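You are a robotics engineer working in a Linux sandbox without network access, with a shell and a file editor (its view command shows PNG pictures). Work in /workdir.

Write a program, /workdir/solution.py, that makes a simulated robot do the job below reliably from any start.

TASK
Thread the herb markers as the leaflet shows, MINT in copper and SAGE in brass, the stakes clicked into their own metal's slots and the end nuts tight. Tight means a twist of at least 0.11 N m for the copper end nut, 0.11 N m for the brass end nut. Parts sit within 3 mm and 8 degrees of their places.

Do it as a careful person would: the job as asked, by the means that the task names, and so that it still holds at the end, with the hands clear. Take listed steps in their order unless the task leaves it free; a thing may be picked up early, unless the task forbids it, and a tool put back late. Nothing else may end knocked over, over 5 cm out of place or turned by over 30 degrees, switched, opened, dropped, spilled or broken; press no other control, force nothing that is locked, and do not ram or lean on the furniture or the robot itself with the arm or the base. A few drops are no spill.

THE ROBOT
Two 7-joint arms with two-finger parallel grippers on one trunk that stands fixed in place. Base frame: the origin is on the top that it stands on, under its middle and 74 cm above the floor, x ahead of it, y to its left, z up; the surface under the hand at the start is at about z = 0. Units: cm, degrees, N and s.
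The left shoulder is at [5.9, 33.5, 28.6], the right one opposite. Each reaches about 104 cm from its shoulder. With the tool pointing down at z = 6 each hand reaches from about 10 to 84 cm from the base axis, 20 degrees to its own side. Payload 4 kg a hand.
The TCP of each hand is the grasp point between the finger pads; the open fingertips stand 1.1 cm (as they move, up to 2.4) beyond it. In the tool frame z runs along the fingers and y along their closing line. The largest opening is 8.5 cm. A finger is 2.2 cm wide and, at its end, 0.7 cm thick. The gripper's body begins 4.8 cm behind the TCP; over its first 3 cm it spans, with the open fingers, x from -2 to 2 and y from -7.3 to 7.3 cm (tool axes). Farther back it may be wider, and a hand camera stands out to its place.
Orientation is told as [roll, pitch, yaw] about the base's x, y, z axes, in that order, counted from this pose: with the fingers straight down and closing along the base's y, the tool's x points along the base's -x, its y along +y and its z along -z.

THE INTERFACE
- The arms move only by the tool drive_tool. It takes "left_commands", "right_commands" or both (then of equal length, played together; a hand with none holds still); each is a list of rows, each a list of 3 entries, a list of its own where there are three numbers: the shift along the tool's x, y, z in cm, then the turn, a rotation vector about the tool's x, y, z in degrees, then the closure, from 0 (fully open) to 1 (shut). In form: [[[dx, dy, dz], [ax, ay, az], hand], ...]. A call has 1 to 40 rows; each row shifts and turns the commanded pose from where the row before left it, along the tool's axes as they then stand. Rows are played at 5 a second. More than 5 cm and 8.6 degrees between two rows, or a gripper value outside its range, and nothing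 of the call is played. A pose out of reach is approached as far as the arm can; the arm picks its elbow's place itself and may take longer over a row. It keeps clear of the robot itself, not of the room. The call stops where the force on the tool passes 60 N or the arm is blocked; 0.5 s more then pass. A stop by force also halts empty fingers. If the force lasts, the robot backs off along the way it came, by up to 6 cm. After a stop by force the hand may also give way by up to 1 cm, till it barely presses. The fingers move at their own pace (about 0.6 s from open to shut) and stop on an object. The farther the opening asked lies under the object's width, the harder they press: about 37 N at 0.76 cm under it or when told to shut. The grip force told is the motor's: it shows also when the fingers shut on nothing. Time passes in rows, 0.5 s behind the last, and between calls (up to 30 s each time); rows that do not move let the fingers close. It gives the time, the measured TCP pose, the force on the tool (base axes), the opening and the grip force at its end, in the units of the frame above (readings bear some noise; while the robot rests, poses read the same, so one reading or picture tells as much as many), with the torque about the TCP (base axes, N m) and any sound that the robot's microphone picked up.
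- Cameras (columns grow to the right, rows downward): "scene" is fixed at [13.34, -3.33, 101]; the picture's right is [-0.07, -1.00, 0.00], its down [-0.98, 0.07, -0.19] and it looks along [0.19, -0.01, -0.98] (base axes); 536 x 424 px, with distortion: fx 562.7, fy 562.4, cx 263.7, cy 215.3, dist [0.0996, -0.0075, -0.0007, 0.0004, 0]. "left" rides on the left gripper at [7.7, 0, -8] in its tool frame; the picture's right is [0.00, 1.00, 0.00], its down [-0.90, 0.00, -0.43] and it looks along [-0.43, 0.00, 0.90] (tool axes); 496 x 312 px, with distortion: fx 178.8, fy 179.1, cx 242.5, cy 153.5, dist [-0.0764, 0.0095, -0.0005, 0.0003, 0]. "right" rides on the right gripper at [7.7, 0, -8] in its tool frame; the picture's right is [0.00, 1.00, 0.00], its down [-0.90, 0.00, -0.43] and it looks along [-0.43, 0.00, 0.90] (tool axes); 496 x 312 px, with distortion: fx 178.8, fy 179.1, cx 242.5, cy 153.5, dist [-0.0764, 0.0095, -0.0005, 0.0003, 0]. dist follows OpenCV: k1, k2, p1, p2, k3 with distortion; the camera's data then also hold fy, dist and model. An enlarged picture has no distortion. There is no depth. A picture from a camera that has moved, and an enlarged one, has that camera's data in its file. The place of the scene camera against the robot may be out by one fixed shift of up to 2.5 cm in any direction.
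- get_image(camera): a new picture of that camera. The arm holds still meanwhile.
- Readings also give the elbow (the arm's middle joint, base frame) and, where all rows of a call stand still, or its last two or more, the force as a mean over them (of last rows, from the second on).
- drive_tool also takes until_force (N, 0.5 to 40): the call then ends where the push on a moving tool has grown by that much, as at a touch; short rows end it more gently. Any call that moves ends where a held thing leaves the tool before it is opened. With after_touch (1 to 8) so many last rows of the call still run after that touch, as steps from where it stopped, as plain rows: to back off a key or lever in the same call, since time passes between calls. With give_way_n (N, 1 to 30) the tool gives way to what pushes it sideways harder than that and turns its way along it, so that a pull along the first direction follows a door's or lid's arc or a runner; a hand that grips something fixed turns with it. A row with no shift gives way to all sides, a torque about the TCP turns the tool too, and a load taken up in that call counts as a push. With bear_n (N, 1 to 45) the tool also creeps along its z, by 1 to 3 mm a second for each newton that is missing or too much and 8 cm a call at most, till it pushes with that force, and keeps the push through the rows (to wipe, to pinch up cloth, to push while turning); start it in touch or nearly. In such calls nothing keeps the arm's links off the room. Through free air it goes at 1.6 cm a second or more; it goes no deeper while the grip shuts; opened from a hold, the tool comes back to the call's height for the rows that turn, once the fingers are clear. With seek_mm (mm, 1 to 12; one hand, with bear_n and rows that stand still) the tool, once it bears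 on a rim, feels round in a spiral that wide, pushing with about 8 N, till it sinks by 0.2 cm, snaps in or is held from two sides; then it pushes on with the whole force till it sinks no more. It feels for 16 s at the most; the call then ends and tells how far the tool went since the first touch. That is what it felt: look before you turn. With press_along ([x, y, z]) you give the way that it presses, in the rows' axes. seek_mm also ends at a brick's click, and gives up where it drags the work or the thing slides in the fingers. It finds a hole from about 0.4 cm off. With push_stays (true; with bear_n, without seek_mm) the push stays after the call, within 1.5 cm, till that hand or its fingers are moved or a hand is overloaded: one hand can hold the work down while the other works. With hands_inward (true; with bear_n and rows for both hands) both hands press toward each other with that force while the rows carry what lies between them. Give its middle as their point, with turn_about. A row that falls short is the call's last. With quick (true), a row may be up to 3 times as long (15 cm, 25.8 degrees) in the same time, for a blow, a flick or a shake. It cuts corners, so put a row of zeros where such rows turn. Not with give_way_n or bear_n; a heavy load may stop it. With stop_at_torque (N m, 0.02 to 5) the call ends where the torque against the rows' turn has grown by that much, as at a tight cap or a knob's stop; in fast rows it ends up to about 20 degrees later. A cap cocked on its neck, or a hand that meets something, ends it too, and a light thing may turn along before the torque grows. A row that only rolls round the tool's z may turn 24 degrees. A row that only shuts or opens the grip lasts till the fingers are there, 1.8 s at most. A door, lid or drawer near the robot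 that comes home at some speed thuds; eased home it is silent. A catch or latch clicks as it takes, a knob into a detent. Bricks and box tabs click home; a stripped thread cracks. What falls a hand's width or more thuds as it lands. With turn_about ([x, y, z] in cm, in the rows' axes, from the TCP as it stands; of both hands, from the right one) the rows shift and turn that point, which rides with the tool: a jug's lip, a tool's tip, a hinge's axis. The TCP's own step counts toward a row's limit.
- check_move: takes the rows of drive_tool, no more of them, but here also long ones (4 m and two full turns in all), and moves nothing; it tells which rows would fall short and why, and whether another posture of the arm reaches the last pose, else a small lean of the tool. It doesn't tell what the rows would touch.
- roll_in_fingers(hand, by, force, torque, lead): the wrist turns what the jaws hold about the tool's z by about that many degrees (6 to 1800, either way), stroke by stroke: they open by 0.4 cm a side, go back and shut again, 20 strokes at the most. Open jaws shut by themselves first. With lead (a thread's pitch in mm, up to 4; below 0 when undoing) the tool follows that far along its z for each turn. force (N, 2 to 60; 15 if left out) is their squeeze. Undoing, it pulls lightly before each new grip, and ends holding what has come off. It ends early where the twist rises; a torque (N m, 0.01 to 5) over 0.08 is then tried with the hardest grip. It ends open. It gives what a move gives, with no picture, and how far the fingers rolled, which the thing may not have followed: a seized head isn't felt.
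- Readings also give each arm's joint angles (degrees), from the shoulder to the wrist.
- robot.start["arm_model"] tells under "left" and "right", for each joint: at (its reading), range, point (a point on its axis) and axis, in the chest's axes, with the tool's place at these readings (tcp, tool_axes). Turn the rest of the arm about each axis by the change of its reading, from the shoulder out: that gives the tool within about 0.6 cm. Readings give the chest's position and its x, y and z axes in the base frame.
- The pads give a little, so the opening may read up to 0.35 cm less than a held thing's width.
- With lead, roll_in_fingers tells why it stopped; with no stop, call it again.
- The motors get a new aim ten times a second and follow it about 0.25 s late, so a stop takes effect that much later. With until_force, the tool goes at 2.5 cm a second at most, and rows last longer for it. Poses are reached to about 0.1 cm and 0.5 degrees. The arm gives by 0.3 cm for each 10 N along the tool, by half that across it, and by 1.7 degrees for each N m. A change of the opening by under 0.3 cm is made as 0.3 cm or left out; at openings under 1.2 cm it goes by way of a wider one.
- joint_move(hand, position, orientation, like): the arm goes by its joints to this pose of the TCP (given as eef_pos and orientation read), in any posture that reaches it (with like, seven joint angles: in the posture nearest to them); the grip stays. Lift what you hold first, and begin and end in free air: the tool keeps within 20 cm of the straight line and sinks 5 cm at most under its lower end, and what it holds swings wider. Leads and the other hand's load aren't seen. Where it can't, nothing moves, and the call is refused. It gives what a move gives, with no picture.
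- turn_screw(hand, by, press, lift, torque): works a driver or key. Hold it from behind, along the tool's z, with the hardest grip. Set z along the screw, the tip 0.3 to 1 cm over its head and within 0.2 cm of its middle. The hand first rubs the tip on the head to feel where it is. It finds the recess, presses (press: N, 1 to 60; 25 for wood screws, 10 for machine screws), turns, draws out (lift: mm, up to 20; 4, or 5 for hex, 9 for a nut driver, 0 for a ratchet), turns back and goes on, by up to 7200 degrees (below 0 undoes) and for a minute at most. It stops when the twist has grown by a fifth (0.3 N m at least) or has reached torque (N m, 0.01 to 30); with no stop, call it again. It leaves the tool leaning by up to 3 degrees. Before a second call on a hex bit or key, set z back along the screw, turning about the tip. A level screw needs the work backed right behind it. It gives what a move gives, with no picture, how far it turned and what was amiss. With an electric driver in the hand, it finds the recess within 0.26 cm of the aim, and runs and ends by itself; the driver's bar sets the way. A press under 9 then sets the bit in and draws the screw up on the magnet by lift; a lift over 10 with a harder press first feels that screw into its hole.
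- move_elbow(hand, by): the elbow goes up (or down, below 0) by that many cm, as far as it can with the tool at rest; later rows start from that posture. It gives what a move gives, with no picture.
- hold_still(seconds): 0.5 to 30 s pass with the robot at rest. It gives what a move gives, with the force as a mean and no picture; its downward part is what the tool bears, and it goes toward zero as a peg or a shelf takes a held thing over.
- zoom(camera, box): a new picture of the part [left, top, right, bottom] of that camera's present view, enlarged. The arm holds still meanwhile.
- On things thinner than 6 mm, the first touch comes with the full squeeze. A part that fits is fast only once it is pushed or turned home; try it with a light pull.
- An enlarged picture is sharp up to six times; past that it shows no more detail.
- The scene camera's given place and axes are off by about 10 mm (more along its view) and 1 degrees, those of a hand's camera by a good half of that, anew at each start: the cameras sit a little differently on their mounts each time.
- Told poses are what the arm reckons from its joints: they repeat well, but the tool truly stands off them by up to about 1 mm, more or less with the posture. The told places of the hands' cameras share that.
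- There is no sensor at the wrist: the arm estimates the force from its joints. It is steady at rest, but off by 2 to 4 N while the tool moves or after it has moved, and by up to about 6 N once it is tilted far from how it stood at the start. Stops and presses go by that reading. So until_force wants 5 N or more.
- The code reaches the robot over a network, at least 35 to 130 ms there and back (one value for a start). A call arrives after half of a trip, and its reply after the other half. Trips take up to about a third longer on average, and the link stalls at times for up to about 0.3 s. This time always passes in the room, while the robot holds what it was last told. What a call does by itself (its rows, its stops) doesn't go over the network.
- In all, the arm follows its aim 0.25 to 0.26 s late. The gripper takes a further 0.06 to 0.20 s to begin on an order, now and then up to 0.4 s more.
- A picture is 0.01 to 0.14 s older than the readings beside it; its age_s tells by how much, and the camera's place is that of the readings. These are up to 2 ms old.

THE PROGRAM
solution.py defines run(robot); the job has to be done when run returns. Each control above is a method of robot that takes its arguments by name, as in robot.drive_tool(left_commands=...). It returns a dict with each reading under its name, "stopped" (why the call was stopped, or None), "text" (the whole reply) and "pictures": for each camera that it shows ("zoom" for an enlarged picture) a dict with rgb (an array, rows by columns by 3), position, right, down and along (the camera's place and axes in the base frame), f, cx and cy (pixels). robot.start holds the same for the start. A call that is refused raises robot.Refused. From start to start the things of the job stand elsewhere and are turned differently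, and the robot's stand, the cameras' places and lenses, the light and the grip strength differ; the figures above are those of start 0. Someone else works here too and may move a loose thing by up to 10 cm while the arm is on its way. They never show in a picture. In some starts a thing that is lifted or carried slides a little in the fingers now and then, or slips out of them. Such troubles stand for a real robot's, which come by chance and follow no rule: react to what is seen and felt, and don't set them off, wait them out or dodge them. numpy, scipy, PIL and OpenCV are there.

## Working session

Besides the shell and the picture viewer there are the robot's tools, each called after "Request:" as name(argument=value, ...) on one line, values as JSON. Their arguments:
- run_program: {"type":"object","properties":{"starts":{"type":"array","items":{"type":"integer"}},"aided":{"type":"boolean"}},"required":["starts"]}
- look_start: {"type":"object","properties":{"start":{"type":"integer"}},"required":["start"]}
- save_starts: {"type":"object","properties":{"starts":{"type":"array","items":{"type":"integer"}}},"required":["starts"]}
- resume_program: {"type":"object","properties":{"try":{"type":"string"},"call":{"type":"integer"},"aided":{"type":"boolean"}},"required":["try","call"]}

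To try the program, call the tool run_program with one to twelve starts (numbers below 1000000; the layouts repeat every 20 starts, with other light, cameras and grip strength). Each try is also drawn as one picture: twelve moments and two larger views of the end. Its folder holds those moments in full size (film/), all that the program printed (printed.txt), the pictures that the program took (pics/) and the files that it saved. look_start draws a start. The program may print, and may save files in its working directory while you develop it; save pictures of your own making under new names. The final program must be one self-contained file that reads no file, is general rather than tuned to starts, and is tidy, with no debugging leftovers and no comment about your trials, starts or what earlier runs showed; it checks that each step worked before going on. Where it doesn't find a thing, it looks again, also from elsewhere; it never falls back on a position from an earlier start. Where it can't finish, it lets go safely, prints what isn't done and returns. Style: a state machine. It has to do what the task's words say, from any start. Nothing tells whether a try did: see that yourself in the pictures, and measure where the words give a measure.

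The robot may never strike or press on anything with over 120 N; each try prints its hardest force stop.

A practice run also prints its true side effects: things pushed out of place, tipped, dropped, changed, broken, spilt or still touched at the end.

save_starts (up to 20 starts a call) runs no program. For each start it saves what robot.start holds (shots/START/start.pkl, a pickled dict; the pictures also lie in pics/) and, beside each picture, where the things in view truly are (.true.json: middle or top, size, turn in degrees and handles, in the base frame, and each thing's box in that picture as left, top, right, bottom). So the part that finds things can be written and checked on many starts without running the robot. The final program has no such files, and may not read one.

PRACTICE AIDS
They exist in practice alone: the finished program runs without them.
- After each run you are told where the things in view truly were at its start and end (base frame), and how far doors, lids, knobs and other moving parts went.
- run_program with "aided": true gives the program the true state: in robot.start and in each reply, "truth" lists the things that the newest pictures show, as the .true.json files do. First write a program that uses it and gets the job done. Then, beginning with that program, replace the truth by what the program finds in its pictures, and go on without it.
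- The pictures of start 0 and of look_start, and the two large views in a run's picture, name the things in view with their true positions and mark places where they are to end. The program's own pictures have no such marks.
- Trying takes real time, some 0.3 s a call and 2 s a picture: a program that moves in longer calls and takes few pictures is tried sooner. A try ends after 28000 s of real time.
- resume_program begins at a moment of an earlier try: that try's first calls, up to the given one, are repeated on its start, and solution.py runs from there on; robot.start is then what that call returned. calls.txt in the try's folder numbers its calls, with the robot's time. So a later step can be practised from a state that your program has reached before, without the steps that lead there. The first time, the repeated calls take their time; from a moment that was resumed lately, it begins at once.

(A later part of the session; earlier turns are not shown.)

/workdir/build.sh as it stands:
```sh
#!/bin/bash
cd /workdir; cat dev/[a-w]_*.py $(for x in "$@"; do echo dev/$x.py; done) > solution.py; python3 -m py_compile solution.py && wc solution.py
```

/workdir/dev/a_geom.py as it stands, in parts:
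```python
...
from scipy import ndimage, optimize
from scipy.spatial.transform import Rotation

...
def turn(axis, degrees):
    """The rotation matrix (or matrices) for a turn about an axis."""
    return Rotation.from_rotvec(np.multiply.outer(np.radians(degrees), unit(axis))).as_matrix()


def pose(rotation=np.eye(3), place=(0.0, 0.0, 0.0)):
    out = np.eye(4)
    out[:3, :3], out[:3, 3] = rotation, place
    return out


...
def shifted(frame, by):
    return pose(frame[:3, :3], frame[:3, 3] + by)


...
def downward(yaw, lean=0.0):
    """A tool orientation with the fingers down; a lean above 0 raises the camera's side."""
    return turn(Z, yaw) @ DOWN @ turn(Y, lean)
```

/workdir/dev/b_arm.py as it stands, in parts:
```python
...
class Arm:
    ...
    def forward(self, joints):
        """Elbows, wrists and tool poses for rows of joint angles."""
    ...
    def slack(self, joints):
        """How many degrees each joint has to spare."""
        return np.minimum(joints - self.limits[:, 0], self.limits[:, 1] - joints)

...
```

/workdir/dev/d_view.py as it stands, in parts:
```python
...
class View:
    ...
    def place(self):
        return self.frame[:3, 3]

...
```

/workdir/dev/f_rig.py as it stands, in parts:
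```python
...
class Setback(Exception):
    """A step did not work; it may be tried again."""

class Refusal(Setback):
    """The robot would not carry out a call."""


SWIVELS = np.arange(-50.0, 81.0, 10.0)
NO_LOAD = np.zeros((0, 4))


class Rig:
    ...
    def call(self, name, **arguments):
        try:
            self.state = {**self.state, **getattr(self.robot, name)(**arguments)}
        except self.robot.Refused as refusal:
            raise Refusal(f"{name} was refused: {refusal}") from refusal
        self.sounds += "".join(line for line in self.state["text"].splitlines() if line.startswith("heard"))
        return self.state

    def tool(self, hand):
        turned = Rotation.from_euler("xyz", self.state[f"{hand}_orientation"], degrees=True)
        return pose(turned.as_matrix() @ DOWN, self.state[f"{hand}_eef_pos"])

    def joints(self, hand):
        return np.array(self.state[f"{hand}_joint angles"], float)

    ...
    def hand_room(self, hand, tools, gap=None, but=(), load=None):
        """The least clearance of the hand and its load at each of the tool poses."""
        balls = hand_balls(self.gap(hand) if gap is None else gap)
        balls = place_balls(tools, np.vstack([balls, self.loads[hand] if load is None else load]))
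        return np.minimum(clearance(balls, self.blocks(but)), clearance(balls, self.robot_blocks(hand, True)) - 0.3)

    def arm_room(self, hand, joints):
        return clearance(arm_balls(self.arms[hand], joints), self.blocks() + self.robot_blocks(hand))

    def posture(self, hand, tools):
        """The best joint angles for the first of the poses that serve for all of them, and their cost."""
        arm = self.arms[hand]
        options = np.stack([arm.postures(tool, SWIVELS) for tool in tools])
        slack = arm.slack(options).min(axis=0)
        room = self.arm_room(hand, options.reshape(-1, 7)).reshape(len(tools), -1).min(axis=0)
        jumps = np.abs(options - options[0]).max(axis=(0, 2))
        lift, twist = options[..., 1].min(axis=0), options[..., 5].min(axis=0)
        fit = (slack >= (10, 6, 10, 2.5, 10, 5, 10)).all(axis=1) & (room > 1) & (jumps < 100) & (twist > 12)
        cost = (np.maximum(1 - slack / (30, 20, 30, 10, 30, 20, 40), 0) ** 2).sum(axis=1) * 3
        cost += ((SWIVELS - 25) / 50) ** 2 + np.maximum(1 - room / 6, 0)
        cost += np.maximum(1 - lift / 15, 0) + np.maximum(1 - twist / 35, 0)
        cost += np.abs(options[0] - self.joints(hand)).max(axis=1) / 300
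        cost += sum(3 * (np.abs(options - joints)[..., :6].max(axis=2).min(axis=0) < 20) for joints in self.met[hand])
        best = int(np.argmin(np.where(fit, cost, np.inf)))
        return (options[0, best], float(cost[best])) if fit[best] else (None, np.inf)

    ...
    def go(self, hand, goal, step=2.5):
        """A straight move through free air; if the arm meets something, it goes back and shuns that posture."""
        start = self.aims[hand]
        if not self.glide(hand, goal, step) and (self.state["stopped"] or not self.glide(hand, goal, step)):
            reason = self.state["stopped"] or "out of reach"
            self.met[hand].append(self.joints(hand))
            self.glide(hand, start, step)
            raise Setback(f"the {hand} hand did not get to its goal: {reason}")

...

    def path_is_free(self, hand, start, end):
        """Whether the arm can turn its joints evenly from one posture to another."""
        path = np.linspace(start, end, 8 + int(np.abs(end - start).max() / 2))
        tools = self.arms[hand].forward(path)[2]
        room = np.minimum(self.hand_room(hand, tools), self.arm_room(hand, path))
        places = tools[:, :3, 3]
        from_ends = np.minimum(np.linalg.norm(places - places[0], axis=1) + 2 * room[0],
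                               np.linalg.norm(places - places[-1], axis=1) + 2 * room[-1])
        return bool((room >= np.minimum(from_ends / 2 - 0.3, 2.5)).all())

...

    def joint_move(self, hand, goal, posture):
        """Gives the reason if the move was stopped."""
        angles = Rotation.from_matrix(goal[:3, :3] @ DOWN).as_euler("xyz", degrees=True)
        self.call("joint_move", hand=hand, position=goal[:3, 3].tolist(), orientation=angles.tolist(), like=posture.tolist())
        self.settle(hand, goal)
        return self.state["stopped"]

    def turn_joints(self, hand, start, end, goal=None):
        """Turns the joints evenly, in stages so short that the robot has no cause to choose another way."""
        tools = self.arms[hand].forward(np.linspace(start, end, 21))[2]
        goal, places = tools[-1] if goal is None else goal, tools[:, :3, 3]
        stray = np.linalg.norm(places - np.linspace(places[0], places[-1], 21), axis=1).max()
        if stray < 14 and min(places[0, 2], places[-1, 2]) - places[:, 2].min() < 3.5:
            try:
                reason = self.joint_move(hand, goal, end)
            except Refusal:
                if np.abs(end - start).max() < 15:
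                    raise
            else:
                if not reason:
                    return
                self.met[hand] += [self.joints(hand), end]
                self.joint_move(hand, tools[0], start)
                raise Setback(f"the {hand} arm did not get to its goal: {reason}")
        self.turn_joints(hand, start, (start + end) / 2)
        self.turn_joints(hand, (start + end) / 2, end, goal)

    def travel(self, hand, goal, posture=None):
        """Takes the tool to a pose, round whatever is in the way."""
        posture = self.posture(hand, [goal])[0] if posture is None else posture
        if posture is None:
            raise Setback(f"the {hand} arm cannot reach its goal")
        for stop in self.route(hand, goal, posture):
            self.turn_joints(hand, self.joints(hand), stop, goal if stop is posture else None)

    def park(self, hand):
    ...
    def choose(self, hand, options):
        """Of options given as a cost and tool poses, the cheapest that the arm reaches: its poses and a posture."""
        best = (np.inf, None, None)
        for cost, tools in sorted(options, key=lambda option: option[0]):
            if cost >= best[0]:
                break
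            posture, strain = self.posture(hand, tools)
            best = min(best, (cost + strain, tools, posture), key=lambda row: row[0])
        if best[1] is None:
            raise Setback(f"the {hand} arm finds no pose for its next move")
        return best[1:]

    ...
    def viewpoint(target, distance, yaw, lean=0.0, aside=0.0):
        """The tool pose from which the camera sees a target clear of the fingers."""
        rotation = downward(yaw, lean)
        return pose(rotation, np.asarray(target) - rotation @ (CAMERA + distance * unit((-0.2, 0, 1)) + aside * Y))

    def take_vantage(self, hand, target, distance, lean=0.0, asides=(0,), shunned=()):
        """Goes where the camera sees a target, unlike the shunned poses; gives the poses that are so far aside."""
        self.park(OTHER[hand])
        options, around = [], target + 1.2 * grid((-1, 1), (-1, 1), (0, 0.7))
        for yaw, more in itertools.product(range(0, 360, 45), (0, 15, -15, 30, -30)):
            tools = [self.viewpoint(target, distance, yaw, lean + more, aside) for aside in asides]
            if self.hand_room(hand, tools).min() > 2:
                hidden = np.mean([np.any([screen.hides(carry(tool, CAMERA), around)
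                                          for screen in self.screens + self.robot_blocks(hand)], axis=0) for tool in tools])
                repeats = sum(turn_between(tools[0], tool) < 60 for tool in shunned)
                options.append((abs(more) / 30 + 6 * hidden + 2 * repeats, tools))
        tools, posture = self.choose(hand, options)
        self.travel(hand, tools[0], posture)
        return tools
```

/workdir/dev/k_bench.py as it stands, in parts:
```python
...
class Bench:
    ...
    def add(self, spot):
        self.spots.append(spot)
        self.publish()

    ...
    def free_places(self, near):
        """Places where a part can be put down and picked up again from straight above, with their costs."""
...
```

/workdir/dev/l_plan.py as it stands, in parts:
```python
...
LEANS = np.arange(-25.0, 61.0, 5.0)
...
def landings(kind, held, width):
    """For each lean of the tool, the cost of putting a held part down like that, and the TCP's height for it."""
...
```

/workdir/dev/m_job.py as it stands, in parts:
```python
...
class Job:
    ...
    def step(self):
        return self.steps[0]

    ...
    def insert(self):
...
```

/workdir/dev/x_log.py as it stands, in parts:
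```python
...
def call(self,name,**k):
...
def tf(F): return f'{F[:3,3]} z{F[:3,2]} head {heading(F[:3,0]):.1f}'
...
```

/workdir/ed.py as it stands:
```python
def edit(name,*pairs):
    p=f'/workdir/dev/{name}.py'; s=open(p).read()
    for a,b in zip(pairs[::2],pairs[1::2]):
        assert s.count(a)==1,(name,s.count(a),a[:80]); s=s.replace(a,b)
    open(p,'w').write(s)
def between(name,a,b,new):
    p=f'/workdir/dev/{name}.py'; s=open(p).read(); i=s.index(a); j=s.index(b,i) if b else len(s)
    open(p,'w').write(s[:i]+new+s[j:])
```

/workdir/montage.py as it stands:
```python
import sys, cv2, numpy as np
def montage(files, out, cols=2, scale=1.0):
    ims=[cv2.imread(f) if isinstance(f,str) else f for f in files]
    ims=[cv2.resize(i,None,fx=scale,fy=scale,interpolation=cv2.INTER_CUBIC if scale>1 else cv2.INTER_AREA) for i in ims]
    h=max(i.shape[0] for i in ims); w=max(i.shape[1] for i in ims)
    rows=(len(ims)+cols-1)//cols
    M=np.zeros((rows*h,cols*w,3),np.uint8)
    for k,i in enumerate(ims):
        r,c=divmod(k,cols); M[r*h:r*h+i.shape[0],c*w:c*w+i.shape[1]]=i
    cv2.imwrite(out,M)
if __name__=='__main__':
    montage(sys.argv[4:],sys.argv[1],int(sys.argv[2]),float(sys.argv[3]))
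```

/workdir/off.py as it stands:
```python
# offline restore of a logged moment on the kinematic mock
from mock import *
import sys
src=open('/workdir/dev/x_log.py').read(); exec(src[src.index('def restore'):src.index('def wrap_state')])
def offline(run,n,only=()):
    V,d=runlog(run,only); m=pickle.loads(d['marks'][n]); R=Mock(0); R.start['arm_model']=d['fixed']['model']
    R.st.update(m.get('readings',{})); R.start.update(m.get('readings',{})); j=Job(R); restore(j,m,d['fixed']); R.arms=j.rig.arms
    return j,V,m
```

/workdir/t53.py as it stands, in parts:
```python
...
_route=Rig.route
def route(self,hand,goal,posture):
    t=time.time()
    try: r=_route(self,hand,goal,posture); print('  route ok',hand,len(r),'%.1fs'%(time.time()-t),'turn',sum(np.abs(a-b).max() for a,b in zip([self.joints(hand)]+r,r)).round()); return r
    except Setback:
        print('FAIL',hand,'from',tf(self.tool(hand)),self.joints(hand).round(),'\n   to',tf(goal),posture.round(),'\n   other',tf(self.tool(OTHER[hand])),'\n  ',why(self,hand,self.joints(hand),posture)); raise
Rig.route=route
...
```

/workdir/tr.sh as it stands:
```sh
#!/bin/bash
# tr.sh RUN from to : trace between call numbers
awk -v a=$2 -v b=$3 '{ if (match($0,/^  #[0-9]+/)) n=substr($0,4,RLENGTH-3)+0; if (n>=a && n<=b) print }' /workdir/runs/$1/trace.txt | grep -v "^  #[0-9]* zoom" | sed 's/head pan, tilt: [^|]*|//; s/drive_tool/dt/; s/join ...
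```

```bash
cd /workdir && cat dev/i_survey.py dev/d_view.py && cat lib.py | head -50
```

```text
# ---------------------------------------------------------------- surveying the table

LOW, HIGH = np.array([4.0, -62.0]), np.array([62.0, 56.0])
BOARD_TOP, RIM = 0.8, 0.55
BOARD_HALVES = {"left": (9.0, 11.0), "right": (11.0, 10.0)}


def find_level(shape, views, low, high, height, yaws):
    """The level pose of a flat outline that fits best in any of the views, and how well it fits."""
    found = []
    for view in views:
        guess = search_plane(shape, [view], low, high, height, turn(Z, yaws), 0.17)[0]
        frame, share = fit(shape, guess, [view], (1, 1, 0.4, 0.01, 0.01, 3), (0.3, 0.2, 0.2))
        found.append((pose(frame[:3, :3], (*frame[:2, 3], height)),
                      share * view.shows(carry(frame, shape.edges[:, :3])).mean()))
    return max(found, key=lambda pair: pair[1])


def find_board(side, views):
    half_x, half_y = BOARD_HALVES[side]
    shape = Shape([rectangle(half_x - inset, half_y - inset, step=0.8) for inset in (0, RIM)])
    low, high = ((5, -5), (60, 55)) if side == "left" else ((5, -55), (60, 5))
    return find_level(shape, views, low, high, BOARD_TOP, np.arange(-12, 12.1, 1))


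def find_leaflet(views):
    """The leaflet's frame: the middle of its foot, with z up its sloping face. It is whiter than what borders it."""
    foot, up = np.linspace(-20.3, 20.3, 16), np.linspace(1, 9, 6)
    inside = np.vstack([grid([0], foot, [0.5]), grid([0], (-20.6, 20.6), up)])
    outside = np.vstack([grid([-0.35], foot, [-0.6]), grid([0], (-21.7, 21.7), up)])
    places = grid(np.arange(25, 66, 0.5), np.arange(-25, 25.1, 0.75), [0.0])
    best = (-np.inf, None)
    whiteness = [np.dstack([np.log(v.smooth.min(axis=2) + 8), 1.5 * np.log((v.smooth[..., 2] + 8) / (v.smooth[..., 0] + 8))])
                 for v in views]
    for yaw in np.arange(-8, 8.1, 2):
        rotation = turn(Z, yaw) @ turn(Y, 30)
        inner, outer = (places[:, None] + points @ rotation.T for points in (inside, outside))
        scores = sum((np.clip((view.colours(inner, white) - view.colours(outer, white)).min(axis=-1), -0.1, 0.25)
                      * view.shows(inner)).mean(axis=1) for view, white in zip(views, whiteness)) / len(views)
        best = max(best, (scores.max(), pose(rotation, places[scores.argmax()])), key=lambda pair: pair[0])
    return best[::-1]


def chroma(rgb):
    return (rgb + 4) / (rgb + 4).sum(axis=-1, keepdims=True)


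class Heaps:
    """Crumpled cloths: large patches unlike the table in colour, taken to rise from their edges."""

    CELL, SLOPE, TOP = 0.5, 1.2, 11.0

    def __init__(self, views, known):
        votes = 0
        self.corner = HIGH + 12
        for view in views:
            above = from_above(view, LOW - 12, self.corner, 0.0, self.CELL)
            free = above.seen & ~np.any([block.hides(view.place, above.plane) for block in known], axis=0)
            colour = chroma(above.rgb)
            odd = np.linalg.norm(colour - np.median(colour[free], axis=0), axis=-1) > 0.13
            votes = votes + free * np.where(odd, 1.0, -1.0)
        cloth = ndimage.binary_opening(ndimage.binary_closing(votes > 0, iterations=1), np.ones((7, 7)))
        cloth = ndimage.distance_transform_edt(ndimage.distance_transform_edt(~cloth) <= 4) > 4
        cloth[0, 0] = True
        self.outside = self.CELL * (ndimage.distance_transform_edt(~cloth) - ndimage.distance_transform_edt(cloth))

    def distance(self, points):
        cells = np.clip(np.round((self.corner - points[..., :2]) / self.CELL), 0, np.array(self.outside.shape) - 1)
        outside = self.outside[tuple(np.moveaxis(cells.astype(int), -1, 0))]
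        return np.maximum((self.SLOPE * outside + points[..., 2] - 1.5) / np.hypot(self.SLOPE, 1), points[..., 2] - self.TOP)


def spots_in(view, low, high, height, cell=0.15):
    """Places, colours and contrasts of bead-sized patches that stand out from what lies round them."""
    above = from_above(view, low, high, height, cell)
    light = np.log(cv2.GaussianBlur(above.rgb, (0, 0), 0.1 / cell) + 10)
    mean = light.mean(axis=2, keepdims=True)
    features = np.concatenate([2.0 * (light - mean), 0.8 * mean], axis=2)
    inner, reach = cv2.GaussianBlur(features, (0, 0), 0.25 / cell), int(2.1 / cell)
    wide = np.pad(inner, ((reach, reach), (reach, reach), (0, 0)), mode="edge")
    rows, columns = inner.shape[:2]
    offsets = np.round(reach * (1 + turn(Z, np.arange(0, 360, 7.5)) @ X)[:, :2]).astype(int)
    unlike = np.min([((inner - wide[v:v + rows, u:u + columns]) ** 2).sum(axis=2) for u, v in offsets], axis=0)
    contrast = cv2.GaussianBlur(np.sqrt(unlike), (0, 0), 0.5 / cell)
    contrast *= ndimage.binary_erosion(above.seen, iterations=int(1 / cell))
    peaks = (contrast == ndimage.maximum_filter(contrast, int(2.4 / cell))) & (contrast > 0.12)
    disc = grid(*[np.arange(-4, 5)] * 2)
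    disc = disc[np.abs(np.hypot(*disc.T) - 3.5) < 1] * 0.15 / cell
    return [(above.plane[v, u], np.median(sample(above.rgb, (disc + (u, v))[None])[0], axis=0), contrast[v, u])
            for v, u in np.argwhere(peaks)]


# ---------------------------------------------------------------- pictures

def camera_pose(picture):
    return pose(np.column_stack([picture[k] for k in ("right", "down", "along")]), picture["position"])


class Eye:
    """A camera's mount: the place in the tool frame that the robot tells, and how far it truly sits off that."""

    def __init__(self, mount=np.eye(4)):
        self.mount, self.error = mount, np.eye(4)


class View:
    """A picture with its camera, the pose of the tool that bears it, and the blocks that hide things in it."""

    def __init__(self, picture, eye, tool, screens=()):
        self.rgb = np.asarray(picture["rgb"], np.float32)
        self.smooth = cv2.GaussianBlur(self.rgb, (0, 0), 0.8)
        self.size = np.array(self.rgb.shape[1::-1])
        self.focal = np.array([picture["f"], picture.get("fy", picture["f"])], float)
        self.centre = np.array([picture["cx"], picture["cy"]], float)
        self.lens = np.array(picture.get("dist", np.zeros(5)), float)
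        self.eye, self.tool, self.told, self.screens = eye, tool, tool @ eye.mount, list(screens)

    @property
    def frame(self):
        return self.told @ self.eye.error

    @property
    def place(self):
        return self.frame[:3, 3]

    def pixels(self, local):
        """Where points given in the camera's own axes fall in the picture."""
        flat = local[..., :2] / np.maximum(local[..., 2:], 1e-3)
        if self.lens.any():
            k1, k2, p1, p2, k3 = self.lens
            x, y = flat[..., 0], flat[..., 1]
            r2 = x * x + y * y
            flat = flat * (1 + r2 * (k1 + r2 * (k2 + r2 * k3)))[..., None] + np.stack(
                [2 * p1 * x * y + p2 * (r2 + 2 * x * x), p1 * (r2 + 2 * y * y) + 2 * p2 * x * y], axis=-1)
        return flat * self.focal + self.centre

    def project(self, points):
        return self.pixels(carry(inverse(self.frame), points))

    def scale(self, point):
        """Pixels to a cm at a point."""
        return self.focal[0] / max(carry(inverse(self.frame), point)[2], 1.0)

    def frames(self, points):
        at = self.project(points)
        return ((at >= 1) & (at <= self.size - 2)).all(axis=-1)

    def shows(self, points):
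        shown = self.frames(points)
        for screen in self.screens:
            shown &= ~screen.hides(self.place, points)
        return shown

    def colours(self, points, image=None):
        return sample(self.smooth if image is None else image, self.project(points))


def sample(image, at):
    """The image's values at an array of pixel places."""
    rows = np.clip(at, -1e4, 1e4).astype(np.float32).reshape(-1, at.shape[-2], 2)
    values = cv2.remap(image, rows, None, cv2.INTER_LINEAR, borderMode=cv2.BORDER_REPLICATE)
    return values.reshape(at.shape[:-1] + image.shape[2:])


def from_above(view, low, high, height, cm_per_pixel):
    """The same picture as the camera would have taken it looking straight down on a patch of a level plane."""
    xs, ys = np.arange(high[0], low[0], -cm_per_pixel), np.arange(high[1], low[1], -cm_per_pixel)
    plane = grid(xs, ys, [height]).reshape(len(xs), len(ys), 3)
    blur = 0.45 * cm_per_pixel * view.scale(plane.mean(axis=(0, 1)))
    source = cv2.GaussianBlur(view.rgb, (0, 0), blur) if blur > 0.5 else view.rgb
    x, y, z = view.place
    picture = {"rgb": view.colours(plane, source), "f": (z - height) / cm_per_pixel,
               "cx": (high[1] - y) / cm_per_pixel, "cy": (high[0] - x) / cm_per_pixel}
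    out = View(picture, Eye(), pose(np.column_stack([-Y, -X, -Z]), view.place))
    out.plane, out.seen = plane, view.shows(plane)
    return out


def shrunk(view, point, half, cm_per_pixel):
    """A small square picture round a point, taken as if the camera faced it."""
    count = int(half / cm_per_pixel)
    far = np.linalg.norm(point - view.place)
    axes = swing(view.frame[:3, 2], point - view.place) @ view.frame[:3, :3]
    steps = np.arange(-count, count + 1) * cm_per_pixel
    plane = (point + grid(steps, steps) @ axes[:, 1::-1].T).reshape(len(steps), len(steps), 3)
    blur = 0.45 * cm_per_pixel * view.scale(point)
    source = cv2.GaussianBlur(view.rgb, (0, 0), blur) if blur > 0.5 else view.rgb
    picture = {"rgb": view.colours(plane, source), "f": far / cm_per_pixel, "cx": count, "cy": count}
    out = View(picture, Eye(), pose(axes, view.place), view.screens)
    out.seen = view.frames(plane)
    return out
# offline helpers (dev only)
import glob, pickle, os
for f in sorted(glob.glob('/workdir/dev/[a-w]_*.py')): exec(compile(open(f).read(),f,'exec'))
from montage import montage
np.set_printoptions(precision=2,suppress=True,linewidth=170)
def bgr(a): return np.ascontiguousarray(np.clip(a,0,255).astype(np.uint8)[...,::-1])
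def ortho(v,x0,x1,y0,y1,z=0,res=.25):
    xs=np.arange(x1,x0,-res); ys=np.arange(y1,y0,-res); P=grid(xs,ys,[z]).reshape(len(xs),len(ys),3)
    im=bgr(v.colours(P,v.rgb)); at=v.project(P); loc=carry(inverse(v.frame),P)
    im[~((at>=0)&(at<v.size)).all(-1)|(loc[...,2]<.35*np.linalg.norm(loc,axis=-1))]=0
    for x in range(int(np.ceil(x0/10))*10,int(x1),10): cv2.line(im,(0,int((x1-x)/res)),(8,int((x1-x)/res)),(0,0,255)); cv2.putText(im,str(x),(8,int((x1-x)/res)+3),0,.35,(0,0,255))
    for y in range(int(np.ceil(y0/10))*10,int(y1),10): cv2.line(im,(int((y1-y)/res),im.shape[0]-1),(int((y1-y)/res),im.shape[0]-30),(0,0,255)); cv2.putText(im,str(y),(int((y1-y)/res)+1,im.shape[0]-3),0,.35,(0,0,255))
    return im
def load(path):
    d=pickle.load(open(path,'rb')); eyes={h:Eye(next((inverse(l['tool'])@camera_pose(l['pic']) for l in d['log'] if l['hand']==h),np.eye(4))) for h in HANDS}; d['eyes']=eyes; d['views']={}
    for l in d['log']:
        v=View(l['pic'],eyes[l['hand']],l['tool'],[s.moved(l['tool']) for s in hand_screens(l['gap'])]); v.hand=l['hand']; v.tag=l['tag']; v.gap=l['gap']
        d['views'].setdefault(l['tag'],[]).append(v)
    return d
def overlay(v,shape,frame,col=(0,255,0),im=None,k=1):
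    if im is None: im=cv2.resize(bgr(v.rgb),None,fx=k,fy=k,interpolation=cv2.INTER_CUBIC)
    _,at,n=shape.drawn(frame,v)
    for p in at: cv2.circle(im,tuple(np.round(((p+.5)*k-.5)*16).astype(int)),14,col,-1,cv2.LINE_AA,4)
    return im
def crop(v,im,P,half,k=1,out=200):
    c=(v.project(np.array(P))+.5)*k-.5; h=half*v.scale(P)*k; s=out/(2*h)
    return cv2.warpAffine(im,np.array([[s,0,out/2-c[0]*s],[0,s,out/2-c[1]*s]]),(out,out),flags=cv2.INTER_AREA)
def dims(make,p0,items,iters=3,reach=.06,names=None):
    """items: (frame, views, freedom, eye). alternates pose fits with a joint linear step on the dimensions."""
    p=np.array(p0,float)
    for it in range(iters):
        S=make(p); H=np.eye(len(p))*10; g=np.zeros(len(p)); q=[]
        for item in items:
            fr,views,free,eye=item
            fr,a=fit(S,fr,views,free,(reach,reach*.7),eye=eye); item[0]=fr; q.append(a); Js=[];rs=[];ws=[]
            for v in views:
                px=max(reach*v.scale(fr[:3,3]),2); pts,n,t,c,off=edges_near(S,fr,v,px)
                if len(pts)<5: continue
                f=lambda P,F=fr:(v.project(carry(F,P))*n).sum(1); base=f(pts); cols=[]; e=carry(inverse(fr),v.place); P0=S.outline(e)[0]
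                idx=[np.argmin(np.linalg.norm(P0-x,axis=1)) for x in pts]
                for k in range(len(p)):
                    P1=make(p+1e-5*np.eye(len(p))[k]).outline(e)[0]
                    cols.append((f(P1[idx])-base)/1e-5 if len(P1)==len(P0) else base*0)
                cols+=[(f(pts,fr@nudge(1e-5*e6))-base)/1e-5 for e6 in np.eye(6)]
                if eye:
                    e0=eye.error
                    for e6 in np.eye(6): eye.error=e0@nudge(1e-5*e6); cols.append((f(pts)-base)/1e-5)
                    eye.error=e0
                Js.append(np.column_stack(cols)); rs.append(off); ws.append(c/(1+(off/(px/2))**2)**2)
            J=np.vstack(Js); r=np.concatenate(rs); w=np.concatenate(ws); A=(J.T*w)@J; b=(J.T*w)@r; n_=len(p)
```

```bash
cd /workdir && cat > /tmp/e.py <<'EOF'
import sys; sys.path.insert(0,'/workdir')
from ed import *
edit('a_geom','from scipy.spatial.transform','from scipy.sparse.csgraph import dijkstra\nfrom scipy.spatial.transform')
edit('f_rig','''class Refusal(Setback):
    """The robot would not carry out a call."""
''','''class Refusal(Setback):
    """The robot would not carry out a call."""


class OutOfReach(Setback):
    """An arm has no pose for what it is to do."""
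''',
'''    def posture(self, hand, tools):
''','''    def line_room(self, hand, start, goal):
        """The least clearance of the hand on a straight move without a turn."""
        return self.hand_room(hand, np.linspace(start, goal, 9)).min()

    def posture(self, hand, tools):
''',
'''        self.sounds += "".join(line for line in self.state["text"].splitlines() if line.startswith("heard"))
        return self.state
''','''        self.sounds += "".join(line for line in self.state["text"].splitlines() if line.startswith("heard"))
        return self.state

    def check_for_drop(self):
        if "left the tool" in str(self.state["stopped"]):
            raise Setback("it has slipped out of the fingers")
''',
'''            reason = self.state["stopped"] or "out of reach"
''','''            self.check_for_drop()
            reason = self.state["stopped"] or "out of reach"
''',
'''                if not reason:
                    return
''','''                if not reason:
                    return
                self.check_for_drop()
''',
'''        for stop in self.route(hand, goal, posture):
            self.turn_joints(hand, self.joints(hand), stop, goal if stop is posture else None)
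''','''        for stop in self.route(hand, self.joints(hand), posture):
            self.turn_joints(hand, self.joints(hand), stop)
        self.turn_joints(hand, self.joints(hand), posture, goal)
''',
'raise Setback(f"the {hand} arm cannot reach its goal")','raise OutOfReach(f"the {hand} arm cannot reach its goal")',
'raise Setback(f"the {hand} arm finds no pose for its next move")','raise OutOfReach(f"the {hand} arm finds no pose for its next move")',
'''        for yaw, more in itertools.product(range(0, 360, 45), (0, 15, -15, 30, -30)):
            tools = [self.viewpoint(target, distance, yaw, lean + more, aside) for aside in asides]
            if self.hand_room(hand, tools).min() > 2:
''','''        for yaw, more, farther in itertools.product(range(0, 360, 45), (0, 15, -15, 30, -30), (0, 6)):
            tools = [self.viewpoint(target, distance + farther, yaw, lean + more, aside) for aside in asides]
            if self.line_room(hand, tools[0], tools[-1]) > 2:
''','options.append((abs(more) / 30 + 6 * hidden + 2 * repeats, tools))','options.append((abs(more) / 30 + farther / 4 + 6 * hidden + 2 * repeats, tools))')
between('f_rig','    def path_is_free(','    def joint_move(','''    def room(self, hand, joints):
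        """The least clearance of the arm, its hand and its load, and the TCP's place, for rows of joint angles."""
        tools = self.arms[hand].forward(joints)[2]
        return np.minimum(self.hand_room(hand, tools), self.arm_room(hand, joints)), tools[:, :3, 3]

    def path_is_free(self, hand, start, end, margin):
        """Whether the arm can turn its joints evenly from one posture to another; near a tight end it needs less room."""
        room, places = self.room(hand, np.linspace(start, end, 8 + int(np.abs(end - start).max() / 2)))
        ramps = [room[k] - 0.3 + np.linalg.norm(places - places[k], axis=1) * margin / 8 for k in (0, -1)]
        return bool((room >= np.minimum(np.minimum(*ramps), margin)).all())

    def waypoints(self, hand, start, end):
        """Free postures that a way may lead through: above its ends, high on the arm's own side, and strewn round these."""
        arm = self.arms[hand]
        tools = [shifted(frame, Z * max(height - frame[2, 3], 3))
                 for height in (14, 22, 30, 38) for frame in arm.forward(np.linspace(start, end, 3))[2]]
        tools += [pose(downward(yaw), (32, 17 * arm.side, 34)) for yaw in (0, 90, -90, 180)]
        stops = [stop for stop, _ in (self.posture(hand, [tool]) for tool in tools) if stop is not None]
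        seeds = np.array([start, end] * 3 + stops)
        strewn = seeds + np.random.default_rng(0).normal(size=(12, *seeds.shape)) * np.linspace(6, 30, 12)[:, None, None]
        stops = np.vstack([*stops, *strewn])
        room, places = self.room(hand, stops)
        handy = (arm.slack(stops).min(axis=1) > 2.5) & (stops[:, 1::2].min(axis=1) > 6)
        return stops[handy & (room > 2.8) & (np.abs(places - (30, 0, 25)) < (25, 48, 25)).all(axis=1)]

    def route(self, hand, start, end):
        """The postures to pass through between two others. A leg is only tested once the shortest way needs it."""
        if self.path_is_free(hand, start, end, 2.5):
            return []
        stops = np.vstack([start, self.waypoints(hand, start, end), end])
        last = len(stops) - 1
        for margin in (2.5, 1.2):
            lengths, free = np.abs(stops[:, None] - stops).max(axis=-1) + 25, set()
            for _ in range(400):
                before, way = dijkstra(lengths, indices=0, return_predecessors=True)[1], [last]
                while way[0] > 0:
                    way.insert(0, before[way[0]])
                if way[0] < 0:
                    break
                untested = set(zip(way, way[1:])) - free
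                if not untested:
                    return stops[way[1:-1]]
                leg = min(untested, key=lambda leg: (leg[0] != 0, leg[1] != last))
                if self.path_is_free(hand, stops[leg[0]], stops[leg[1]], margin):
                    free.add(leg)
                else:
                    lengths[leg] = lengths[leg[::-1]] = np.inf
        self.met[hand].append(end)
        raise OutOfReach(f"there is no free way for the {hand} arm")

''')
EOF
python3 /tmp/e.py && ./build.sh && python3 - <<'EOF'
s=open('/workdir/t53.py').read()
s=s.replace("def route(self,hand,goal,posture):","def route(self,hand,start,posture):").replace("_route(self,hand,goal,posture)","_route(self,hand,start,posture)").replace("zip([self.joints(hand)]+r,r)).round())","zip([start,*r],[*r,posture])).round(),self.arms[hand].forward(np.array([start,*r,posture]))[2][:,:3,3].round().tolist())").replace("tf(goal)","tf(self.arms[hand].forward(posture)[2][0])")
open('/workdir/t53.py','w').write(s)
EOF
time python3 t53.py 2>&1 | cut -c1-300
```

```text
  2330  14132 116776 solution.py
021_start21 133 PICK_PART jig [27.62 -6.19  7.4 ] z[0. 0. 1.] head -97.6
  route ok right 1 1.5s turn 84.0 [[21.0, -11.0, 15.0], [21.0, -17.0, 14.0], [21.0, -17.0, 9.0]]
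021_start21 487 SET_DOWN jig [27.59 -6.17  7.4 ] z[0. 0. 1.] head -97.7
  route ok left 1 0.7s turn 254.0 [[38.0, 6.0, 10.0], [40.0, -16.0, 33.0], [46.0, -28.0, 9.0]]
021_start25 474 SET_DOWN jig [25.13 -1.92  7.4 ] z[-0.  0.  1.] head 127.7
  route ok left 2 3.0s turn 146.0 [[36.0, 9.0, 10.0], [38.0, -9.0, 24.0], [9.0, -13.0, 31.0], [46.0, -30.0, 9.0]]
021_start24 200 PICK_PART jig [ 29.76 -10.66   7.4 ] z[ 0. -0.  1.] head -16.0
  route ok right 0 0.0s turn 9.0 [[44.0, -33.0, 13.0], [48.0, -40.0, 9.0]]
021_start22 466 PICK_PART jig [23.44 -5.38  7.4 ] z[0. 0. 1.] head 43.2
FAIL left from [14.81  6.32  9.97] z[-0.5   0.   -0.87] head 180.0 [ 27.  35. -28. 121. -11.  47. 135.] 
   to [-1.72 14.89  5.61] z[ 0.77 -0.29 -0.57] head -20.5 [138.  59. -35. 128.  52.  76. 157.] 
   other [ 39.99 -40.03  32.03] z[ 0.  0. -1.] head -30.1 
   h:robot 5.7 | h:robot 1.6 | h:robot -1.5 | h:robot 0.9 | a:robot -0.8 | a:robot -7.0 | a:robot -8.5 | a:robot -7.9 | a:robot -8.1 | a:robot -2.1 | h:spot 2.5 | h:workspace 3.4
   there is no free way for the left arm
021_start22 488 PICK_PART jig [23.47 -5.34  7.4 ] z[0. 0. 1.] head 43.1
FAIL left from [14.8   6.39  9.97] z[-0.5   0.   -0.87] head 179.9 [ 27.  35. -28. 121. -11.  47. 135.] 
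   to [-1.69 14.9   5.61] z[ 0.77 -0.29 -0.57] head -20.5 [138.  59. -35. 128.  52.  76. 157.] 
   other [ 39.99 -40.03  32.03] z[ 0.  0. -1.] head -30.1 
   h:robot 5.7 | h:robot 1.6 | h:robot -1.5 | h:robot 0.9 | a:robot -0.8 | a:robot -7.0 | a:robot -8.5 | a:robot -7.9 | a:robot -8.1 | a:robot -2.1 | h:spot 2.5 | h:workspace 3.4
   there is no free way for the left arm
real	0m35.827s
user	0m35.222s
sys	0m0.445s
```

```bash
cd /workdir && cat > t54.py <<'EOF'
from off import *
import time
for run,n in(('021_start21',487),('021_start25',474)):
    j,V,m=offline(run,n); rig,b=j.rig,j.bench; print(run,n,m['state'],'jig',tf(b.jig),'boards',[f[:3,3] for f in b.boards.values()],'leaflet',b.leaflet[0].frame[:3,3])
    print([(s.place.round().tolist()[:2]) for s in b.spots])
    print([(round(c,1),p.tolist()) for c,p in b.free_places(rig.tool(j.hand)[:3,3])])
    c,h=landings(j.step.kind,j.hold.frame,j.hold.width); print(dict(zip(LEANS,c.round(1))), j.hold.frame[:3,2:].T)
EOF
python3 t54.py; ./tr.sh 021_start21 455 487 200 | grep -v "^  #"
```

```text
021_start21 487 SET_DOWN jig [27.59 -6.17  7.4 ] z[0. 0. 1.] head -97.7 boards [array([27.1 , 19.43,  0.8 ]), array([ 27.85, -30.13,   0.8 ])] leaflet [59.31  4.25  8.25]
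[[37.0, 40.0], [34.0, 41.0], [33.0, 12.0], [33.0, 17.0], [35.0, -33.0], [25.0, -38.0], [30.0, -15.0], [25.0, 2.0], [40.0, -45.0]]
[(np.float64(0.8), [38.0, 6.0, 0.0]), (np.float64(0.9), [16.0, 4.0, 0.0]), (np.float64(1.0), [14.0, -2.0, 0.0]), (np.float64(1.2), [44.0, -24.0, 0.0]), (np.float64(1.3), [38.0, -16.0, 0.0]), (np.float64(1.4), [38.0, -10.0, 0.0]), (np.float64(1.4), [38.0, -4.0, 0.0]), (np.float64(1.4), [48.0, -28.0, 0.0])]
{np.float64(-25.0): np.float64(8.5), np.float64(-20.0): np.float64(8.3), np.float64(-15.0): np.float64(8.3), np.float64(-10.0): np.float64(8.8), np.float64(-5.0): np.float64(9.6), np.float64(0.0): np.float64(10.8), np.float64(5.0): np.float64(inf), np.float64(10.0): np.float64(inf), np.float64(15.0): np.float64(inf), np.float64(20.0): np.float64(inf), np.float64(25.0): np.float64(inf), np.float64(30.0): np.float64(inf), np.float64(35.0): np.float64(inf), np.float64(40.0): np.float64(inf), np.float64(45.0): np.float64(inf), np.float64(50.0): np.float64(inf), np.float64(55.0): np.float64(3.1), np.float64(60.0): np.float64(2.7)} [[ 0.94 -0.   -0.34]
 [-0.07 -0.    2.21]]
021_start25 474 SET_DOWN jig [25.13 -1.92  7.4 ] z[-0.  0.  1.] head 127.7 boards [array([26.96, 23.41,  0.8 ]), array([ 27.78, -25.1 ,   0.8 ])] leaflet [58.31  1.25  8.25]
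[[37.0, 45.0], [33.0, -6.0], [32.0, 21.0], [32.0, 15.0], [24.0, 6.0], [38.0, -40.0], [29.0, -36.0], [22.0, -33.0], [21.0, -21.0], [34.0, 48.0], [33.0, 52.0], [28.0, -4.0], [23.0, 3.0], [22.0, 3.0]]
[(np.float64(0.0), [36.0, 8.0, 0.0]), (np.float64(0.7), [36.0, 2.0, 0.0]), (np.float64(0.8), [40.0, 28.0, 0.0]), (np.float64(0.9), [46.0, 28.0, 0.0]), (np.float64(1.1), [30.0, 8.0, 0.0]), (np.float64(1.4), [14.0, -6.0, 0.0]), (np.float64(1.4), [44.0, -26.0, 0.0]), (np.float64(1.6), [48.0, -30.0, 0.0])]
{np.float64(-25.0): np.float64(8.5), np.float64(-20.0): np.float64(8.3), np.float64(-15.0): np.float64(8.3), np.float64(-10.0): np.float64(8.8), np.float64(-5.0): np.float64(9.6), np.float64(0.0): np.float64(inf), np.float64(5.0): np.float64(inf), np.float64(10.0): np.float64(inf), np.float64(15.0): np.float64(inf), np.float64(20.0): np.float64(inf), np.float64(25.0): np.float64(inf), np.float64(30.0): np.float64(inf), np.float64(35.0): np.float64(inf), np.float64(40.0): np.float64(inf), np.float64(45.0): np.float64(inf), np.float64(50.0): np.float64(4.1), np.float64(55.0): np.float64(3.3), np.float64(60.0): np.float64(2.9)} [[ 0.94  0.   -0.34]
 [ 0.05  0.02  2.21]]
    recognise: [15.52 29.41  0.9 ] floors [0.0] -> M bead [15.03 29.52  0.95] z[-0.97  0.23  0.  ] head 76.6 level True [truth red letter bead err [-0.07  0.02  0.05] yaw 77.0]
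== FIND_PART after #456 t=888 : M bead on the copper stake
== PICK_PART after #456 t=888 : M bead on the copper stake
    plan_grasp: left cost 14.2 tool z[-0.56  0.13 -0.82] y[0.23 0.97 0.  ] opening 3.4 held [-0.4   0.    2.21] z[ 0.82 -0.    0.57]
    plan_grasp: right cost 12.7 tool z[-0.25  0.06 -0.97] y[-0.23 -0.97  0.  ] opening 3.4 held [0.   0.   2.21] z[-0.97  0.    0.26]
    follow: share 0.78 moved [0.09 0.03 0.01] 0.6 [truth red letter bead err [0.02 0.05 0.01] yaw 77.0]
    in_fingers: agree 0.62 held [-0.07 -0.01  2.21] z[-0.97 -0.    0.26] change [-0.07 -0.01  0.  ] 0.0 [truth red letter bead err [-0.05  0.07 -0.04] yaw 78.0]
== SET_DOWN after #466 t=909 : M bead on the copper stake
    in_fingers: agree 0.63 held [-0.11 -0.    2.21] z[-0.97 -0.    0.26] change [-0.03  0.    0.  ] 0.0 [truth red letter bead err [0.06 0.08 0.03] yaw 30.0]
== FIND_PART after #472 t=919 : M bead on the copper stake
    recognise: [37.93  5.98  0.94] floors [0.0] -> M bead [37.9   5.93  0.97] z[-0.5   0.86  0.  ] head 30.3 level True [truth red letter bead err [0.   0.03 0.07] yaw 30.0]
== FIND_PART after #478 t=931 : M bead on the copper stake
== PICK_PART after #478 t=931 : M bead on the copper stake
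    plan_grasp: left cost 7.3 tool z[ 0.17 -0.3  -0.94] y[0.86 0.5  0.  ] opening 3.4 held [0.   0.   2.21] z[ 0.94 -0.   -0.34]
    follow: share 0.79 moved [-0.01 -0.08  0.01] -0.5 [truth red letter bead err [-0.01 -0.05  0.01] yaw 30.0]
    in_fingers: agree 0.61 held [-0.07 -0.    2.21] z[ 0.94 -0.   -0.34] change [-0.07 -0.    0.  ] 0.0 [truth red letter bead err [ 0.05 -0.1  -0.03] yaw 30.0]
== SET_DOWN after #487 t=946 : M bead on the copper stake
  SETBACK there is no free way for the left arm
== RECOVER after #487 t=946 : M bead on the copper stake
== SET_DOWN after #487 t=946 : M bead on the copper stake
  SETBACK there is no free way for the left arm
== RECOVER after #487 t=946 : M bead on the copper stake
== SET_DOWN after #487 t=946 : M bead on the copper stake
  SETBACK there is no free way for the left arm
== RECOVER after #487 t=946 : M bead on the copper stake
== SET_DOWN after #487 t=946 : M bead on the copper stake
  SETBACK there is no free way for the left arm
== RECOVER after #487 t=946 : M bead on the copper stake
== SET_DOWN after #487 t=946 : M bead on the copper stake
  SETBACK there is no free way for the left arm
== RECOVER after #487 t=946 : M bead on the copper stake
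== SET_DOWN after #487 t=946 : M bead on the copper stake
  SETBACK there is no free way for the left arm
== RECOVER after #487 t=946 : M bead on the copper stake
== SET_DOWN after #487 t=946 : M bead on the copper stake
  SETBACK there is no free way for the left arm
== RECOVER after #487 t=946 : M bead on the copper stake
== SET_DOWN after #487 t=946 : M bead on the copper stake
  SETBACK there is no free way for the left arm
== RECOVER after #487 t=946 : M bead on the copper stake
== SET_DOWN after #487 t=946 : M bead on the copper stake
  SETBACK there is no free way for the left arm
== RECOVER after #487 t=946 : M bead on the copper stake
== SET_DOWN after #487 t=946 : M bead on the copper stake
  SETBACK there is no free way for the left arm
== RECOVER after #487 t=946 : M bead on the copper stake
== SET_DOWN after #487 t=946 : M bead on the copper stake
  SETBACK there is no free way for the left arm
== RECOVER after #487 t=946 : M bead on the copper stake
== SET_DOWN after #487 t=946 : M bead on the copper stake
  SETBACK there is no free way for the left arm
== RECOVER after #487 t=946 : M bead on the copper stake
== WITHDRAW after #487 t=946 : M bead on the copper stake
  SETBACK there is no free way for the left arm
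== RECOVER after #487 t=946 : M bead on the copper stake
== WITHDRAW after #487 t=946 : M bead on the copper stake
  SETBACK there is no free way for the left arm
== RECOVER after #487 t=946 : M bead on the copper stake
== WITHDRAW after #487 t=946 : M bead on the copper stake
  SETBACK there is no free way for the left arm
peak MB 336 cpu 234
```

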